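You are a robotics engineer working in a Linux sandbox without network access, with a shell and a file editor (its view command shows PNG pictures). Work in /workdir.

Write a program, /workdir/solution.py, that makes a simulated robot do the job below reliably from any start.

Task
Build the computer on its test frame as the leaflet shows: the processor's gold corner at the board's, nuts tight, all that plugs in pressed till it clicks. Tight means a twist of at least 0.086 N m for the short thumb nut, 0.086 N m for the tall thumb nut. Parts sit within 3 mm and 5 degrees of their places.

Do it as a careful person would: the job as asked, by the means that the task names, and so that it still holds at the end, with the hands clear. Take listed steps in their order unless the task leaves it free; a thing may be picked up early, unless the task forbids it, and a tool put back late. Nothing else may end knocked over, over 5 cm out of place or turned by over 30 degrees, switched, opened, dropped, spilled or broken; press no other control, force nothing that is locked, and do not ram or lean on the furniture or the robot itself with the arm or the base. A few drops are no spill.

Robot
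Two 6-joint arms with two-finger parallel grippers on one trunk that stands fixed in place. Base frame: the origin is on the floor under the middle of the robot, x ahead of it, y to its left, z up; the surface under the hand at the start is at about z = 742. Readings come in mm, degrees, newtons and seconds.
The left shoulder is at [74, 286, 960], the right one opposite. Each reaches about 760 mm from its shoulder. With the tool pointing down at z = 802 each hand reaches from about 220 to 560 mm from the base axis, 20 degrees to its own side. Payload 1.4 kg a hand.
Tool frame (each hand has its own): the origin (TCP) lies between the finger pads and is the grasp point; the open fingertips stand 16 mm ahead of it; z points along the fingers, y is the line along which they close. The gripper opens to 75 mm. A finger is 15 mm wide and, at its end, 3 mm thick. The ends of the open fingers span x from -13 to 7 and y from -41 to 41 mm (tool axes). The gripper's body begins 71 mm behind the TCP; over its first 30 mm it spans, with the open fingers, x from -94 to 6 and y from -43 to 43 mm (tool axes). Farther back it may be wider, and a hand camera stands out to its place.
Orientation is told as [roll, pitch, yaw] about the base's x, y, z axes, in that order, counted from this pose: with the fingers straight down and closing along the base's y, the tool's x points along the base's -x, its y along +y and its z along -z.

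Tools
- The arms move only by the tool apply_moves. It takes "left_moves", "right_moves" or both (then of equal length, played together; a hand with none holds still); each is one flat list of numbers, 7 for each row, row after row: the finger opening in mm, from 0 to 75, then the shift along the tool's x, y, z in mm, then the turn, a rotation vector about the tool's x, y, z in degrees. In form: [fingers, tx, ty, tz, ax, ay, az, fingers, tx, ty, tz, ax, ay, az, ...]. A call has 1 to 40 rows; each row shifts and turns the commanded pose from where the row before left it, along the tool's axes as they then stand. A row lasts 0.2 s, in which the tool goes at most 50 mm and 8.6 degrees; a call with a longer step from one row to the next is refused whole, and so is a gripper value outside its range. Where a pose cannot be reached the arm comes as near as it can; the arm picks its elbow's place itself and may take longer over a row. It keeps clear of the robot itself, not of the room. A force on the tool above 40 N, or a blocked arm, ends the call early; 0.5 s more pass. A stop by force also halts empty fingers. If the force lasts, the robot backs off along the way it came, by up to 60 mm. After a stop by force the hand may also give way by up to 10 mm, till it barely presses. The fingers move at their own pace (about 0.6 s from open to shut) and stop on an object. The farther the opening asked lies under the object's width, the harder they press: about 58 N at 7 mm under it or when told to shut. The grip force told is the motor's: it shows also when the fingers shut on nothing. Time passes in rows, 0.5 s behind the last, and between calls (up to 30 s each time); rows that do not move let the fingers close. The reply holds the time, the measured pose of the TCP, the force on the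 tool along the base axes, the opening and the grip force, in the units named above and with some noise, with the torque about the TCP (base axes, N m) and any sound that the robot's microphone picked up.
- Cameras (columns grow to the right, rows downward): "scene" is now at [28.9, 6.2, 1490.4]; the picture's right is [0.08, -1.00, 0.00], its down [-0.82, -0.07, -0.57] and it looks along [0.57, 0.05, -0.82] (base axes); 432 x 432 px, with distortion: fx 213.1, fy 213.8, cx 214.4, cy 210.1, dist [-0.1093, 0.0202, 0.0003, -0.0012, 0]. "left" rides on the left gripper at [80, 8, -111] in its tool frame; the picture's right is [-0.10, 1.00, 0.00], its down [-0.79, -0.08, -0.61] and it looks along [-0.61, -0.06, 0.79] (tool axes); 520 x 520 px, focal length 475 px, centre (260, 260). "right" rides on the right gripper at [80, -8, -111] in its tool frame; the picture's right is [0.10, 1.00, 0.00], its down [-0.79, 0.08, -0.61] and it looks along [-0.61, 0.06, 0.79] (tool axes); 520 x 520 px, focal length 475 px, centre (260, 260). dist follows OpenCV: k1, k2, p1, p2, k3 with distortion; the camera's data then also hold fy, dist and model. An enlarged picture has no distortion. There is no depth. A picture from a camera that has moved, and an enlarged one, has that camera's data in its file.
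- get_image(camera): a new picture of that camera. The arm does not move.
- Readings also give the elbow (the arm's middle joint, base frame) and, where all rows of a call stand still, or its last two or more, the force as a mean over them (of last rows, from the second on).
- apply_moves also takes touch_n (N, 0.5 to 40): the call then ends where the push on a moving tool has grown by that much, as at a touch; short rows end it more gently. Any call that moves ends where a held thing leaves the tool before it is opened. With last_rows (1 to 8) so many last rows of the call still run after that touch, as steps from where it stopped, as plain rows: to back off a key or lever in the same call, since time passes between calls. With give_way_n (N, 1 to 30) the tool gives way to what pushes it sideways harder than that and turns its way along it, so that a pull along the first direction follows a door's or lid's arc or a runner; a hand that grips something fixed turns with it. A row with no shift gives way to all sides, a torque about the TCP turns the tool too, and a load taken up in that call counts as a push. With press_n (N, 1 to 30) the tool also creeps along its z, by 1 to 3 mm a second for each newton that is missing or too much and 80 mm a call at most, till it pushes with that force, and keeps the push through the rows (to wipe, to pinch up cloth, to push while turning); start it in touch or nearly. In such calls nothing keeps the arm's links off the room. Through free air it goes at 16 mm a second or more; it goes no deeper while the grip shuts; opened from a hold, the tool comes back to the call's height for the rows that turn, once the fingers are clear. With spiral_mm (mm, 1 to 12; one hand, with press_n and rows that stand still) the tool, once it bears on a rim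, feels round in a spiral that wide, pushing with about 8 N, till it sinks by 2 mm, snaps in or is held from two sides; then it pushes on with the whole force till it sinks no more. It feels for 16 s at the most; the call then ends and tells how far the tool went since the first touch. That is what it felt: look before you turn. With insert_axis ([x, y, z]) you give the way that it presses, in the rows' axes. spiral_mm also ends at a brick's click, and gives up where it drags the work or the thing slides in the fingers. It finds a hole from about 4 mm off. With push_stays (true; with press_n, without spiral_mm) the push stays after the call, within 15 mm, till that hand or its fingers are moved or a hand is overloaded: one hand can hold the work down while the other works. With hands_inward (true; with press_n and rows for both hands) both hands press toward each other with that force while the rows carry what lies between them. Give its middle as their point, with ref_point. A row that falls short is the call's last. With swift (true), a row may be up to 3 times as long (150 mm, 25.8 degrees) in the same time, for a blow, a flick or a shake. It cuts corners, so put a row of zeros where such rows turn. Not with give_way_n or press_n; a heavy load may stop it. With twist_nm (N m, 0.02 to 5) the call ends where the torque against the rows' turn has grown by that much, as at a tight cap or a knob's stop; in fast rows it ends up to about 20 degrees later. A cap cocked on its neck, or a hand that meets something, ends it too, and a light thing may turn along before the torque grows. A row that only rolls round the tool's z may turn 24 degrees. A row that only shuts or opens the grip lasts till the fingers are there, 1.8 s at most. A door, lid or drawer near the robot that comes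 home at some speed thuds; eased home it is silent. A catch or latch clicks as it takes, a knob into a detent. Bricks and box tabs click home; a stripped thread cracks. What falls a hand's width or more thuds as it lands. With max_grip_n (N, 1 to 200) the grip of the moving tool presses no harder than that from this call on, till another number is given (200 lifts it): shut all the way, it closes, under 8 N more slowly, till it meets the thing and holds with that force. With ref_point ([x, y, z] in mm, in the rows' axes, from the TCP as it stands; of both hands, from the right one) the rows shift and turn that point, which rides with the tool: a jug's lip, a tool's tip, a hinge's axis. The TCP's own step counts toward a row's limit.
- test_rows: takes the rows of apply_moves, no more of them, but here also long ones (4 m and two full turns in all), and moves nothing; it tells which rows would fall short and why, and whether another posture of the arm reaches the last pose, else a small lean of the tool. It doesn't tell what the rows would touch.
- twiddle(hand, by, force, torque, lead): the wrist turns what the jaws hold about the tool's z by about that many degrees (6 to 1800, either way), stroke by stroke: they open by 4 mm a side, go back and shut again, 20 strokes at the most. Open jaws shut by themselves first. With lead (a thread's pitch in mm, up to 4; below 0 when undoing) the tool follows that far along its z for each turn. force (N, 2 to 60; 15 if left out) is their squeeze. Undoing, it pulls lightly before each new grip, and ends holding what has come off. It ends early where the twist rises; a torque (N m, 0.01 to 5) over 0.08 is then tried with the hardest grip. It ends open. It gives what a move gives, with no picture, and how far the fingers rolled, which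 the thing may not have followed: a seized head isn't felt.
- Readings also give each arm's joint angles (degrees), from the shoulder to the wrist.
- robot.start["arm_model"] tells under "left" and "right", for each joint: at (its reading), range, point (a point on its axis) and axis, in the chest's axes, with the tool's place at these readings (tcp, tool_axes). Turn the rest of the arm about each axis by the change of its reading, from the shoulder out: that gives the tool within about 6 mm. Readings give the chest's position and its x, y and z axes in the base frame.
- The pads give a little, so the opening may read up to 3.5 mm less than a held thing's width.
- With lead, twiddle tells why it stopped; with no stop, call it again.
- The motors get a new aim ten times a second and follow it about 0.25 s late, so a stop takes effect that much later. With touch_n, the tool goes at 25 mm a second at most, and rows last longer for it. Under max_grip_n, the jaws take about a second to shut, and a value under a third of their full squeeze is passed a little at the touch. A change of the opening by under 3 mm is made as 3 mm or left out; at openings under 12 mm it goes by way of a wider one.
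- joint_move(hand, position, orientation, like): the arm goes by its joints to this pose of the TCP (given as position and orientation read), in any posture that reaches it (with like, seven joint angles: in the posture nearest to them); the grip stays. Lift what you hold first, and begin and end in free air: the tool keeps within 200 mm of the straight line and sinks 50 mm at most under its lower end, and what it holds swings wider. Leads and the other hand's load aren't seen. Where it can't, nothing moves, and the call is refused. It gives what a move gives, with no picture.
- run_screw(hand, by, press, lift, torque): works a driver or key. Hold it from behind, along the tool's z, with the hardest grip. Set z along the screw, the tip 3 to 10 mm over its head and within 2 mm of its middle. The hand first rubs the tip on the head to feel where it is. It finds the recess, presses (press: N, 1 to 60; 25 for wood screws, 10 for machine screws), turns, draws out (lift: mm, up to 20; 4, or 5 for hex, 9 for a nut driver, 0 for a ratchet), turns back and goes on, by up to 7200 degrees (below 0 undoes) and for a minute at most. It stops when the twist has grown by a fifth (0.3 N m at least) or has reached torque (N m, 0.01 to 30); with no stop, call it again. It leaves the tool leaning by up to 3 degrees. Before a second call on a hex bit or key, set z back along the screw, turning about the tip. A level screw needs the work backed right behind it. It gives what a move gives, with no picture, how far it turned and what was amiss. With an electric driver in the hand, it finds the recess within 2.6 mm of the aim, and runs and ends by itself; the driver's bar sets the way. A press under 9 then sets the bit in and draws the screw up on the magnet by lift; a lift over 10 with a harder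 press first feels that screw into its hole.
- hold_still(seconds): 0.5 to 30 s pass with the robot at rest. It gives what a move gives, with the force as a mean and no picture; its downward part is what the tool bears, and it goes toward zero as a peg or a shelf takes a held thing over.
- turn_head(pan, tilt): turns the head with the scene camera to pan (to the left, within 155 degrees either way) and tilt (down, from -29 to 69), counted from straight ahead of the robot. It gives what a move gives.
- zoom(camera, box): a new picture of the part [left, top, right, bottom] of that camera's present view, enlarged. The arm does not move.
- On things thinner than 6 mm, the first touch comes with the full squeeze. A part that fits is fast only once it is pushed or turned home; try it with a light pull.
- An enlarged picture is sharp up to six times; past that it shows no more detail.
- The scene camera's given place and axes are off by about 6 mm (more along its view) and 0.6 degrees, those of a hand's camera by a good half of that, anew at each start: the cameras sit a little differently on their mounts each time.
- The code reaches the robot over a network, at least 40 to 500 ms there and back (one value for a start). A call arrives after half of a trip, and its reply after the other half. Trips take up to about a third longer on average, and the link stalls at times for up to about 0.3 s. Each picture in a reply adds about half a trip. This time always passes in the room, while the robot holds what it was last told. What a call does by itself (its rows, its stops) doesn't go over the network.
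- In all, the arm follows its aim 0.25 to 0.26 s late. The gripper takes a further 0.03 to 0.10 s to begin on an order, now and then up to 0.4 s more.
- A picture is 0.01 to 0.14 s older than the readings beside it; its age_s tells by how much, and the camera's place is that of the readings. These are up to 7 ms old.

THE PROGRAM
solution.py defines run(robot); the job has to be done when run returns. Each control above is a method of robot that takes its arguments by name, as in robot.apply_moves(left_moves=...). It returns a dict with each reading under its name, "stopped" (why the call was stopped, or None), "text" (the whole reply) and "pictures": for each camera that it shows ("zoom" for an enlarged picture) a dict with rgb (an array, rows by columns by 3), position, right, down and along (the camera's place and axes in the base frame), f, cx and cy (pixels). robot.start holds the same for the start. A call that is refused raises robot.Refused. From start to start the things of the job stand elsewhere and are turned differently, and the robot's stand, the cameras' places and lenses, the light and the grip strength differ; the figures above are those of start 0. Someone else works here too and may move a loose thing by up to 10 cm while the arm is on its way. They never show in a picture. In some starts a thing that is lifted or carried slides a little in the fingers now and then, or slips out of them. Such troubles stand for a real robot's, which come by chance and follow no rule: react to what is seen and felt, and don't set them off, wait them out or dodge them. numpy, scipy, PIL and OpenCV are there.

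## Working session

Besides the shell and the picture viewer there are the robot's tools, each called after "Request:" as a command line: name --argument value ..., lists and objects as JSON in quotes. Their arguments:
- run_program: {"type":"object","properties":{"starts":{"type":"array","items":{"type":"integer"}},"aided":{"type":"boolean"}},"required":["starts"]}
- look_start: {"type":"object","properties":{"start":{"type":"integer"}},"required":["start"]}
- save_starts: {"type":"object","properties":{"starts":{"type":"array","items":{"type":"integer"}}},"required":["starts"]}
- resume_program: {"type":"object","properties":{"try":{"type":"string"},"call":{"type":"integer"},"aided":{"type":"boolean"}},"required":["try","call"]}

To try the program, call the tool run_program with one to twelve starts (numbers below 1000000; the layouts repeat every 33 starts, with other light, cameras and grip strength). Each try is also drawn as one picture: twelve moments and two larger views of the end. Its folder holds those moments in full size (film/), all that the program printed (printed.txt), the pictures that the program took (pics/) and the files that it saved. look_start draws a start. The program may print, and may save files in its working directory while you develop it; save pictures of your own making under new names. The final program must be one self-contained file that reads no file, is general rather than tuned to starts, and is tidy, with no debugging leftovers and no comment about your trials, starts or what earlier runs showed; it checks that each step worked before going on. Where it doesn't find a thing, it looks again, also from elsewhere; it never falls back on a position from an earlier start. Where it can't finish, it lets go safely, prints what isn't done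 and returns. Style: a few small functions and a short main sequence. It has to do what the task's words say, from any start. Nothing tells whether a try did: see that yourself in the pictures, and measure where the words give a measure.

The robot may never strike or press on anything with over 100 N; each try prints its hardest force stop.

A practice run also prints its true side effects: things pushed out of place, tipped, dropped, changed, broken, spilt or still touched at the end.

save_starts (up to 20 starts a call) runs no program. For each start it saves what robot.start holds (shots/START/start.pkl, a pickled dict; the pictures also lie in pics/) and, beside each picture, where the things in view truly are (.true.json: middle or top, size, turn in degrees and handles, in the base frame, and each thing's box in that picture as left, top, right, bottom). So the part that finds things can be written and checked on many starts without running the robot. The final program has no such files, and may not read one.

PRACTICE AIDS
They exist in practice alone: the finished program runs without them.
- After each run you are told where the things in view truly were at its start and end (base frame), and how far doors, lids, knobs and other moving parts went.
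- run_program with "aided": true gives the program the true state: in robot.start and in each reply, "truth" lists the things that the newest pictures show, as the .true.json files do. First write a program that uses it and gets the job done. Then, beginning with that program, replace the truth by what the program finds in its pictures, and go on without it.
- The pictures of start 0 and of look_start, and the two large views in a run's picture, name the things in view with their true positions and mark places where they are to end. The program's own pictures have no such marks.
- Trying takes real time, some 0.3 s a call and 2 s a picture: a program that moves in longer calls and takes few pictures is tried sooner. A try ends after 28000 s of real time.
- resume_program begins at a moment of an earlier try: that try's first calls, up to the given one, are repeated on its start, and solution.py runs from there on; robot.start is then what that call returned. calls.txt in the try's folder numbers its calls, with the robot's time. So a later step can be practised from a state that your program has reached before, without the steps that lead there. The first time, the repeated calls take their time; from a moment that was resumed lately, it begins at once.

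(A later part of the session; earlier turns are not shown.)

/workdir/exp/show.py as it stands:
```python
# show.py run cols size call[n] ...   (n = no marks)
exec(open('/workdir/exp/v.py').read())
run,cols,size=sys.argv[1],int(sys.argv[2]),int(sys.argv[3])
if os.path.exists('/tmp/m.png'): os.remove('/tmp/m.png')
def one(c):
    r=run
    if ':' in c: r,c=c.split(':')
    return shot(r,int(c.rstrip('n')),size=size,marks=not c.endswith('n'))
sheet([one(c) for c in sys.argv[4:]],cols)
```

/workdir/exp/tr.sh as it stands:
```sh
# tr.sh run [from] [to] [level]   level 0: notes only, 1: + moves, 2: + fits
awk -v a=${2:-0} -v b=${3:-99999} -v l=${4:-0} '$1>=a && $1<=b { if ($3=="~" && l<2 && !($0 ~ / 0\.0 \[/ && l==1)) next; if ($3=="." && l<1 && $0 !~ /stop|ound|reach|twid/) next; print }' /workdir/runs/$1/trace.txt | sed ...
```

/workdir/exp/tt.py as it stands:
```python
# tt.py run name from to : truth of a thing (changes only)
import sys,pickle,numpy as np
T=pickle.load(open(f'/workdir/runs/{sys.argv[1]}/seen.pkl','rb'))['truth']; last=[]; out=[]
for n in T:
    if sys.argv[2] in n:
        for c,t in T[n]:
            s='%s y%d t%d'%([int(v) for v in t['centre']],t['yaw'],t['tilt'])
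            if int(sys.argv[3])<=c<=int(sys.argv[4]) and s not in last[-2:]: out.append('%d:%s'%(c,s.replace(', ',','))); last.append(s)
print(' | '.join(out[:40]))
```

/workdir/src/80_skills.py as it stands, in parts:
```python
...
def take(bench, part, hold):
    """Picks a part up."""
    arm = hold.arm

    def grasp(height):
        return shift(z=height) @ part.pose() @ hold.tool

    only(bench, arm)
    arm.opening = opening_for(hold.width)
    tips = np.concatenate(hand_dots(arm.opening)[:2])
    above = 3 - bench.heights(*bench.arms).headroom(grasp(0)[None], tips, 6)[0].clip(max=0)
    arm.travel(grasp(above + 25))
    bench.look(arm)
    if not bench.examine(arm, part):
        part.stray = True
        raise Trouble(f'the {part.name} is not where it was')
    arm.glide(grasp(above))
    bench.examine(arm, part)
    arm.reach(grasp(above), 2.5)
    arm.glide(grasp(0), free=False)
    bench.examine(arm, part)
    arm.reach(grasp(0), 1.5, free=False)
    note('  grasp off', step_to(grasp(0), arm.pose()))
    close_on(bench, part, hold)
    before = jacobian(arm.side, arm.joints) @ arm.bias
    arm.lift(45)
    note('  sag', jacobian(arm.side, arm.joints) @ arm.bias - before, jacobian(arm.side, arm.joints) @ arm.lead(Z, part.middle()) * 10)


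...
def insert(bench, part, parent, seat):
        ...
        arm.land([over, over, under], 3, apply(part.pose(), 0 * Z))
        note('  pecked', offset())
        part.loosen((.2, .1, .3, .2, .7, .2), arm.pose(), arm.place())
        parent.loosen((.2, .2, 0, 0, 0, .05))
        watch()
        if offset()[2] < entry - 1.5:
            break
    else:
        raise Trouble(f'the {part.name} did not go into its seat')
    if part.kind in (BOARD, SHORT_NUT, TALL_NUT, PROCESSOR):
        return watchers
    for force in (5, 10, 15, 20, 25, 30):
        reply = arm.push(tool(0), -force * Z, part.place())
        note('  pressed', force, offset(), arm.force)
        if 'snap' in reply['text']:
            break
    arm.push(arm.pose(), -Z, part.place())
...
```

Request:
run_program --starts '[0,4,7,9]' --aided true

```text
start 0: the program ran to its end; ended at 3876 s after 1940 calls; force stops 0; side effects: wpc aerial0 is still touched; picture: runs/021_start0/film.png
truly, at the start (base frame, mm): test frame middle [434.0, 8.0, 758.0], turned -88.0 degrees; main board middle [531.0, 303.0, 779.0], turned -87.0 degrees; processor middle [304.0, 235.0, 758.0], turned 3.0 degrees; finned cooler middle [246.0, 104.0, 759.0], turned -43.0 degrees; power supply middle [370.0, -347.0, 788.0], turned -89.0 degrees; tall thumb nut middle [427.0, 414.0, 752.0], turned 89.0 degrees; memory module middle [434.0, -189.0, 766.0], turned -91.0 degrees; solid state drive middle [579.0, -192.0, 798.0], turned -91.0 degrees; aerial middle [592.0, -298.0, 802.0], turned -91.0 degrees; tall thumb nut middle [386.0, 284.0, 754.0], turned -167.0 degrees; memory module middle [433.0, -231.0, 766.0], turned -91.0 degrees; solid state drive middle [578.0, -237.0, 798.0],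 turned -91.0 degrees; aerial middle [591.0, -353.0, 802.0], turned -91.0 degrees; graphics card middle [432.0, -278.0, 782.0], turned -91.0 degrees; cooler fan middle [298.0, -266.0, 755.0], turned -143.0 degrees; beeper middle [614.0, 121.0, 748.0], turned -38.0 degrees
truly, at the end (base frame, mm): test frame middle [419.0, 28.0, 758.0], turned -88.0 degrees; main board middle [423.0, 68.0, 779.0], turned -88.0 degrees; finned cooler middle [411.0, 55.0, 789.0], turned -88.0 degrees; power supply middle [370.0, -346.0, 788.0], turned -89.0 degrees; short thumb nut middle [347.0, 20.0, 774.0], turned 42.0 degrees; tall thumb nut middle [367.0, 54.0, 795.0], turned 39.0 degrees; memory module middle [410.0, 113.0, 783.0], turned -88.0 degrees; solid state drive middle [469.0, -46.0, 800.0], turned -88.0 degrees; aerial middle [510.0, 182.0, 856.0], turned -53.0 degrees; short thumb nut middle [495.0, 146.0, 774.0], turned 94.0 degrees; tall thumb nut middle [457.0, 57.0, 795.0], turned 119.0 degrees; memory module middle [414.0, -5.0, 783.0], turned -88.0 degrees; solid state drive middle [385.0, -49.0, 800.0], turned -88.0 degrees; aerial middle [591.0, -353.0, 802.0], turned -91.0 degrees; graphics card middle [413.0, 174.0, 761.0], turned 92.0 degrees; cooler fan middle [411.0, 55.0, 807.0], turned -88.0 degrees
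14 the power supply is not in sight
18 there is no place for the aerial
d:

Traceback (most recent call last):
  File "solution.py", line 1888, in run
    recover(bench); part.fitted=True
    ~~~~~~~^^^^^^^
  File "solution.py", line 1811, in recover
    put_aside(bench, arm.load)
    ~~~~~~~~~^^^^^^^^^^^^^^^^^
  File "solution.py", line 1791, in put_aside
    raise Trouble(f'there is no place for the {part.name}')
<run_path>.Trouble: there is no place for the aerial

start 4: the program ran to its end; ended at 3481 s after 1649 calls; force stops 0; side effects: wpc stick is still touched; picture: runs/021_start4/film.png
truly, at the start (base frame, mm): test frame middle [582.0, 9.0, 758.0], turned -86.0 degrees; main board middle [636.0, 289.0, 779.0], turned -90.0 degrees; processor middle [405.0, 235.0, 758.0], turned 0.0 degrees; finned cooler middle [372.0, -214.0, 765.0], turned 169.0 degrees; power supply middle [561.0, -352.0, 788.0], turned -90.0 degrees; short thumb nut middle [346.0, 404.0, 750.0], turned 168.0 degrees; tall thumb nut middle [511.0, 365.0, 769.0], turned -90.0 degrees; memory module middle [546.0, -190.0, 766.0], turned -90.0 degrees; solid state drive middle [691.0, -190.0, 798.0], turned -90.0 degrees; aerial middle [706.0, -295.0, 802.0], turned -90.0 degrees; short thumb nut middle [322.0, 272.0, 750.0], turned -63.0 degrees; tall thumb nut middle [492.0, 292.0, 755.0], turned -11.0 degrees; memory module middle [546.0, -232.0, 766.0], turned -90.0 degrees; solid state drive middle [691.0, -235.0, 798.0], turned -90.0 degrees; aerial middle [706.0, -350.0, 802.0], turned -90.0 degrees; graphics card middle [546.0, -280.0, 782.0], turned -90.0 degrees
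truly, at the end (base frame, mm): test frame middle [439.0, 21.0, 758.0], turned -85.0 degrees; main board middle [441.0, 62.0, 779.0], turned -85.0 degrees; finned cooler middle [429.0, 48.0, 789.0], turned 95.0 degrees; power supply middle [561.0, -352.0, 788.0], turned -90.0 degrees; tall thumb nut middle [474.0, 53.0, 795.0], turned 8.0 degrees; memory module middle [425.0, 107.0, 783.0], turned -85.0 degrees; solid state drive middle [497.0, -110.0, 770.0], turned 95.0 degrees; aerial middle [706.0, -295.0, 802.0], turned -90.0 degrees; short thumb nut middle [368.0, 10.0, 774.0], turned -162.0 degrees; tall thumb nut middle [385.0, 45.0, 795.0], turned 149.0 degrees; memory module middle [435.0, -11.0, 783.0], turned -85.0 degrees; solid state drive middle [409.0, -58.0, 800.0], turned -86.0 degrees; aerial middle [706.0, -350.0, 802.0], turned -90.0 degrees; cooler fan middle [429.0, 48.0, 807.0], turned 95.0 degrees; clock cell middle [365.0, 75.0, 774.0], turned 94.0 degrees; beeper middle [486.0, 20.0, 774.0], turned 25.0 degrees
14 the power supply is not in sight
17 a pose was out of reach
llow(self.led(way))
                                 ~~~~~~~~~~~^^^^^^^^^^^^^^^
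  File "solution.py", line 930, in follow
    return self.bench.play({self: self.steps(aims)}, **options)
           ~~~~~~~~~~~~~~~^^^^^^^^^^^^^^^^^^^^^^^^^^^^^^^^^^^^^
  File "solution.py", line 1085, in play
    raise Trouble(reply['stopped'] or 'a pose was out of reach')
<run_path>.Trouble: a pose was out of reach

start 7: the program ran to its end; ended at 1909 s after 781 calls; force stops 0; side effects: wpc cell is still touched; picture: runs/021_start7/film.png
truly, at the start (base frame, mm): test frame middle [552.0, 3.0, 758.0], turned -90.0 degrees; main board middle [576.0, 278.0, 779.0], turned -91.0 degrees; processor middle [346.0, 227.0, 758.0], turned -1.0 degrees; finned cooler middle [316.0, -231.0, 765.0], turned 175.0 degrees; power supply middle [485.0, -353.0, 788.0], turned -91.0 degrees; tall thumb nut middle [402.0, 392.0, 753.0], turned 104.0 degrees; memory module middle [472.0, -192.0, 766.0], turned -91.0 degrees; solid state drive middle [617.0, -194.0, 798.0], turned -91.0 degrees; aerial middle [631.0, -299.0, 802.0], turned -91.0 degrees; short thumb nut middle [363.0, 346.0, 755.0], turned -94.0 degrees; tall thumb nut middle [467.0, 325.0, 754.0], turned -172.0 degrees; memory module middle [472.0, -234.0, 766.0], turned -91.0 degrees; solid state drive middle [617.0, -239.0, 798.0], turned -91.0 degrees; aerial middle [630.0, -354.0, 802.0], turned -91.0 degrees; graphics card middle [471.0, -281.0, 782.0], turned -91.0 degrees; cooler fan middle [335.0, -346.0, 755.0], turned -91.0 degrees
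truly, at the end (base frame, mm): test frame middle [372.0, 16.0, 758.0], turned -89.0 degrees; main board middle [377.0, 55.0, 779.0], turned -89.0 degrees; processor middle [340.0, 227.0, 758.0], turned 0.0 degrees; finned cooler middle [316.0, -231.0, 765.0], turned 175.0 degrees; power supply middle [485.0, -353.0, 788.0], turned -91.0 degrees; tall thumb nut middle [400.0, 392.0, 752.0], turned 151.0 degrees; memory module middle [472.0, -192.0, 766.0], turned -91.0 degrees; solid state drive middle [617.0, -194.0, 798.0], turned -91.0 degrees; aerial middle [631.0, -299.0, 802.0], turned -91.0 degrees; short thumb nut middle [300.0, 10.0, 774.0], turned -59.0 degrees; memory module middle [472.0, -234.0, 766.0], turned -91.0 degrees; solid state drive middle [617.0, -239.0, 798.0], turned -91.0 degrees; aerial middle [630.0, -354.0, 802.0], turned -91.0 degrees; graphics card middle [471.0, -281.0, 782.0], turned -91.0 degrees; cooler fan middle [335.0, -346.0, 755.0], turned -91.0 degrees; clock cell middle [302.0, 75.0, 898.0], turned 93.0 degrees
3 the processor is not in sight
6 there is no place for the coin cell

Traceback (most recent call last):
  File "solution.py", line 1888, in run
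    recover(bench); part.fitted=True
    ~~~~~~~^^^^^^^
  File "solution.py", line 1811, in recover
    put_aside(bench, arm.load)
    ~~~~~~~~~^^^^^^^^^^^^^^^^^
  File "solution.py", line 1791, in put_aside
    raise Trouble(f'there is no place for the {part.name}')
<run_path>.Trouble: there is no place for the coin cell

start 9: the program ran to its end; ended at 5117 s after 2355 calls; force stops 0; side effects: none; picture: runs/021_start9/film.png
truly, at the start (base frame, mm): test frame middle [512.0, 2.0, 758.0], turned -92.0 degrees; main board middle [618.0, 293.0, 779.0], turned -91.0 degrees; processor middle [386.0, 244.0, 758.0], turned -1.0 degrees; finned cooler middle [358.0, -304.0, 765.0], turned -140.0 degrees; power supply middle [540.0, -354.0, 788.0], turned -90.0 degrees; short thumb nut middle [379.0, 361.0, 756.0], turned -11.0 degrees; tall thumb nut middle [404.0, 419.0, 748.0], turned -124.0 degrees; memory module middle [525.0, -192.0, 766.0], turned -90.0 degrees; solid state drive middle [670.0, -193.0, 798.0], turned -90.0 degrees; aerial middle [685.0, -298.0, 802.0], turned -90.0 degrees; short thumb nut middle [328.0, 318.0, 750.0], turned -14.0 degrees; tall thumb nut middle [500.0, 341.0, 755.0], turned -146.0 degrees; memory module middle [525.0, -234.0, 766.0], turned -90.0 degrees; solid state drive middle [670.0, -238.0, 798.0], turned -90.0 degrees; graphics card middle [525.0, -281.0, 782.0], turned -90.0 degrees; cooler fan middle [339.0, -110.0, 749.0], turned -107.0 degrees
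truly, at the end (base frame, mm): test frame middle [429.0, 31.0, 758.0], turned -90.0 degrees; main board middle [434.0, 71.0, 779.0], turned -90.0 degrees; processor middle [403.0, 243.0, 757.0], turned -1.0 degrees; finned cooler middle [340.0, -311.0, 765.0], turned -141.0 degrees; power supply middle [525.0, -322.0, 785.0], turned -91.0 degrees; short thumb nut middle [357.0, 26.0, 774.0], turned 166.0 degrees; tall thumb nut middle [377.0, 59.0, 795.0], turned -7.0 degrees; memory module middle [422.0, 117.0, 783.0], turned -90.0 degrees; solid state drive middle [658.0, -203.0, 798.0], turned -91.0 degrees; aerial middle [530.0, 175.0, 816.0], turned -74.0 degrees; tall thumb nut middle [467.0, 58.0, 795.0], turned 22.0 degrees; memory module middle [421.0, -1.0, 783.0], turned -90.0 degrees; solid state drive middle [392.0, -45.0, 800.0], turned -91.0 degrees; aerial middle [671.0, -364.0, 802.0], turned -108.0 degrees; graphics card middle [425.0, 177.0, 761.0], turned 90.0 degrees; cooler fan middle [411.0, 50.0, 777.0], turned 179.0 degrees
1 the fingers missed the short thumb nut
3 the processor is not in sight
9 the finned cooler is not in sight
14 the power supply is not in sight
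15 the solid state drive is not in sight
19 the aerial is not in sight
```

```bash
cd /workdir; cat > exp/sum.py <<'EOF'
# sum.py run... : one line per run: steps with pecks, snap force, troubles
import sys,re
for run in sys.argv[1:]:
    out=[]; 
    for l in open(f'/workdir/runs/{run}/trace.txt'):
        w=l.split()
        if len(w)<3: continue
        if w[2]=='STEP': out.append([w[3]+':'+(w[4][:4] if w[4] not in('short','tall') else w[4][0]+'n')+'@'+w[0]]); p=0
        elif not out: out.append(['start'])
        if w[2]=='way': out[-1].append(''.join(x[0] for x in re.findall(r"'(left|right)'",l)))
        if w[2]=='pecked': out[-1].append('.')
        if w[2]=='pressed': f=w[3]; out[-1].append('!' if f=='30' else '')
        if 'heard' in l:
            h=l.split('heard:')[1].strip(); out[-1].append('<%s>'%h.replace(' ',''))
        if w[2]=='TROUBLE':
            t=' '.join(w[3:]); key=next((v for k,v in (('left the tool','SLIP'),('not where','NW'),('not in sight','NS'),('did not go','NOGO'),('missed','MISS'),('out of reach','REACH'),('no place','NOPL'),('no way','NOWAY'),('caught','CAUGHT'),('force','FORCE'),('tight','TIGHT'),('click','NOCLICK'),('not sit','NOSIT')) if k in t),t[:30])
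            out[-1].append(' %s@%s '%(key,w[0]))
    print(run,' | '.join(o[0]+' '+''.join(o[1:]) for o in out).replace('  ',' ')+'\n')
EOF
python exp/sum.py 021_start{0,4,7,9}
```

```text
021_start0 start | 0:main@39 l.... | 1:sn@84 l. | 2:sn@223 lrl. MISS@344 SLIP@399 | 3:proc@428 l. | 4:beep@454 l NW@464 lr............ NOGO@580 rl...........! | 5:wire@685 l...<snap> | 6:coin@715 l<snap>.! | 7:memo@746 r.<snap> | 8:memo@782 r.<snap> | 9:finn@817 l.! | 10:tn@860 l. SLIP@1153 | 11:tn@1180 NS@1250 lr. | 12:cool@1424 r.<snap> | 13:grap@1465 r.! | 14:powe@1504 NS@1575 NS@1641 NS@1707 NS@1773 | 15:soli@1775 r.<snap> | 16:soli@1811 r.<snap> | 17:boot@1847 l.<snap> | 18:aeri@1876 r........ stopped in row 4 (right hand):@1934 NOPL@1937 NOPL@1938 NOPL@1939 

021_start4 start | 0:main@73 l. | 1:sn@102 lr. | 2:sn@255 l. | 3:proc@368 l. | 4:beep@395 lr......<snap> | 5:wire@464 l..<snap> | 6:coin@503 l..! | 7:memo@545 r.<snap> | 8:memo@581 r.<snap> | 9:finn@617 NS@703 r.! | 10:tn@772 l. | 11:tn@1082 l.... | 12:cool@1210 r..<snap> | 13:grap@1253 r.! | 14:powe@1290 NS@1361 NS@1421 NS@1481 NS@1541 | 15:soli@1543 r.! | 16:soli@1582 r..<snap> | 17:boot@1620 l. REACH@1645 REACH@1646 REACH@1647 REACH@1648 

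021_start7 start | 0:main@47 l. | 1:sn@76 lr MISS@93 lr..... | 2:sn@263 lr. MISS@401 MISS@417 | 3:proc@440 l SLIP@451 NS@504 NS@566 NS@628 | 4:beep@630 lr.<snap> | 5:wire@688 l.! | 6:coin@723 l............ NOGO@774 NOPL@776 NOPL@778 NOPL@780 

021_start9 start | 0:main@66 l. | 1:sn@96 lr... MISS@162 MISS@173 MISS@183 MISS@192 | 2:sn@195 l. | 3:proc@329 l MISS@337 NS@396 NS@454 NS@515 | 4:beep@517 lr.<snap> | 5:wire@573 l..<snap> | 6:coin@611 l.<snap> | 7:memo@648 r.<snap> | 8:memo@685 r.<snap> | 9:finn@720 NS@783 r SLIP@820 NS@879 NS@937 | 10:tn@939 lr. | 11:tn@1275 lr NW@1284 lr NW@1296 lr.... | 12:cool@1473 r.! | 13:grap@1509 r.! | 14:powe@1546 NS@1607 NS@1663 NS@1719 NS@1775 | 15:soli@1777 r SLIP@1791 NS@1838 NS@1884 NS@1930 | 16:soli@1932 r..<snap> | 17:boot@1970 l.<snap> | 18:aeri@2002 r<thudstoppedinrow12(righthand):theheldthingleftthetool;thecommandedposeisnowthemeasuredone> SLIP@2016 rl.<snap> | 19:aeri@2085 r NW@2089 NS@2186 NS@2270 NS@2352 
```

```bash
cd /workdir
W=120 bash exp/tr.sh 021_start0 1465 1504 0 | sed 's/ t[0-9]* / /' | grep -v STATE; python exp/tt.py 021_start0 graph 1478 1504; python exp/show.py 021_start0 4 330 1471 1476n 1484 1485 1488 1489 1492 1503
```

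```text
1465 seated [-1.3 -0.9 0.9 0.1 0.3 -0.3]
1465 STEP 13 graphics card
1465 way [('right', (14.5), array([0.2, -10.5, 68.5]), 40)] 2.66 [416.4 146.7 765.1]
1473 grasp off [0.3 -0.8 -1.1 0.5 -0.1 -0.1]
1475 sag [7.4 1.3 5.4 0 -1.5 0.1] [40.5 1.8 36.3 0.3 -10.2 -0.4]
1477 watcher 3.04 [-76.9 324.4 194.3]
1481 off [-1.7 -5.7 20.8 -0.2 0.1 1]
1484 off [-0.7 -1.2 12.3 0.1 -0.4 0.3]
1488 pecked [4.3 -1.7 -1.4 -0.7 -0.7 0]
1490 off [4.3 0.7 -0.5 -0.3 -0.7 0]
1491 pressed 5 [3.8 -0.5 -1 -0.2 -0.6 0.1] [1 2.9 4.6]
1492 pressed 10 [4.6 -1.5 -2.4 -0.5 -0.9 0.2] [0.7 2.8 8.7]
1493 pressed 15 [5 -2.5 -3.7 -0.5 -1.2 0.3] [-2.8 -3.9 12.3]
1494 pressed 20 [6 -3.1 -4.9 -0.8 -1.8 0.5] [-1.7 0.7 17.9]
1495 pressed 25 [7.5 -4.5 -6.3 -1.1 -1.9 0.5] [-4.4 -4.2 22.8]
1496 pressed 30 [11.1 -7.2 -14.1 -1.7 -2.7 0.6] [-4.2 -4.2 26]
1499 off [4.3 0.5 -0.9 0 -1.9 0.4]
1504 seated [4.1 0.3 -1.1 -0.1 -1.8 0.5]
1504 STEP 14 power supply
1478:[407,147,820] y-87 t0 | 1482:[411,146,812] y-88 t1 | 1485:[415,146,812] y-88 t0 | 1486:[415,145,812] y-89 t0 | 1487:[416,143,808] y-88 t1 | 1488:[413,141,799] y-88 t1 | 1491:[413,141,798] y-88 t1 | 1493:[413,142,798] y-88 t1 | 1494:[413,142,798] y-88 t2 | 1501:[413,146,797] y-88 t8 | 1502:[413,174,761] y92 t101
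```

View /tmp/m.png

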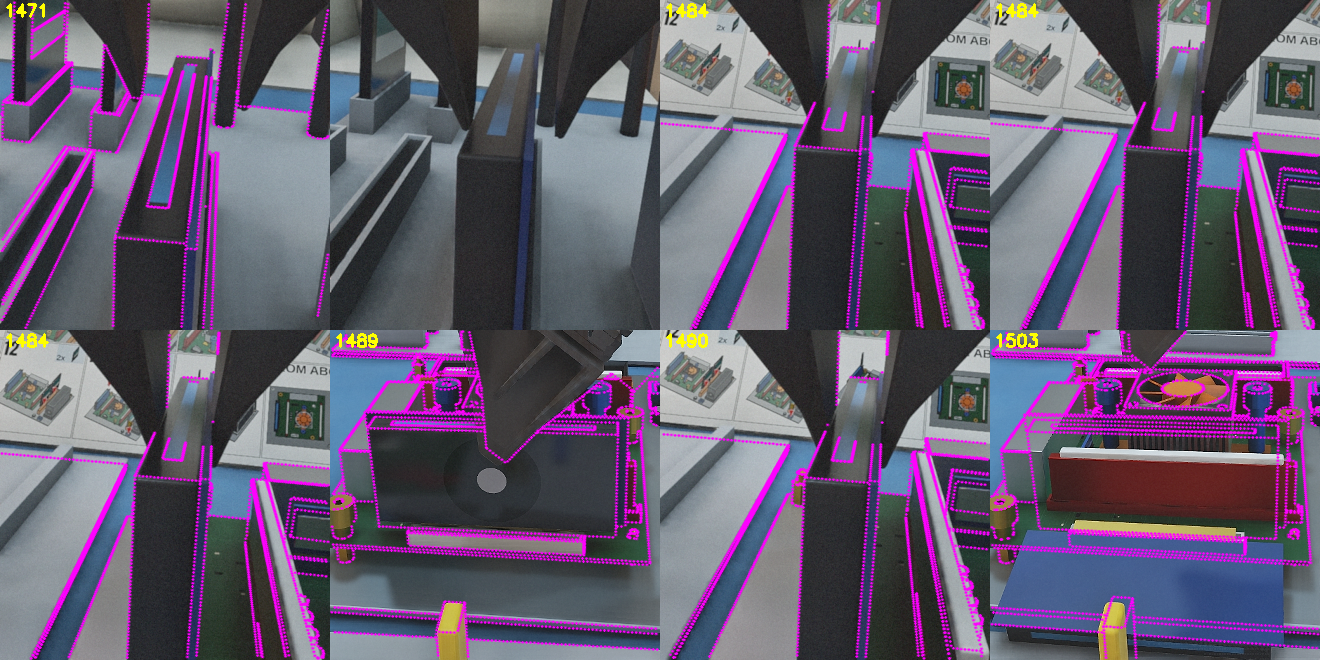

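```bash
cd /workdir && wc -l src/*.py
```

```text
  121 src/10_geom.py
   66 src/20_models.py
   78 src/25_parts.py
  203 src/30_vision.py
   50 src/40_kin.py
  189 src/50_world.py
  125 src/55_search.py
   58 src/57_room.py
  133 src/60_arm.py
  128 src/65_bench.py
   52 src/70_find.py
  206 src/75_plan.py
  341 src/80_skills.py
   74 src/90_main.py
 1824 total
```

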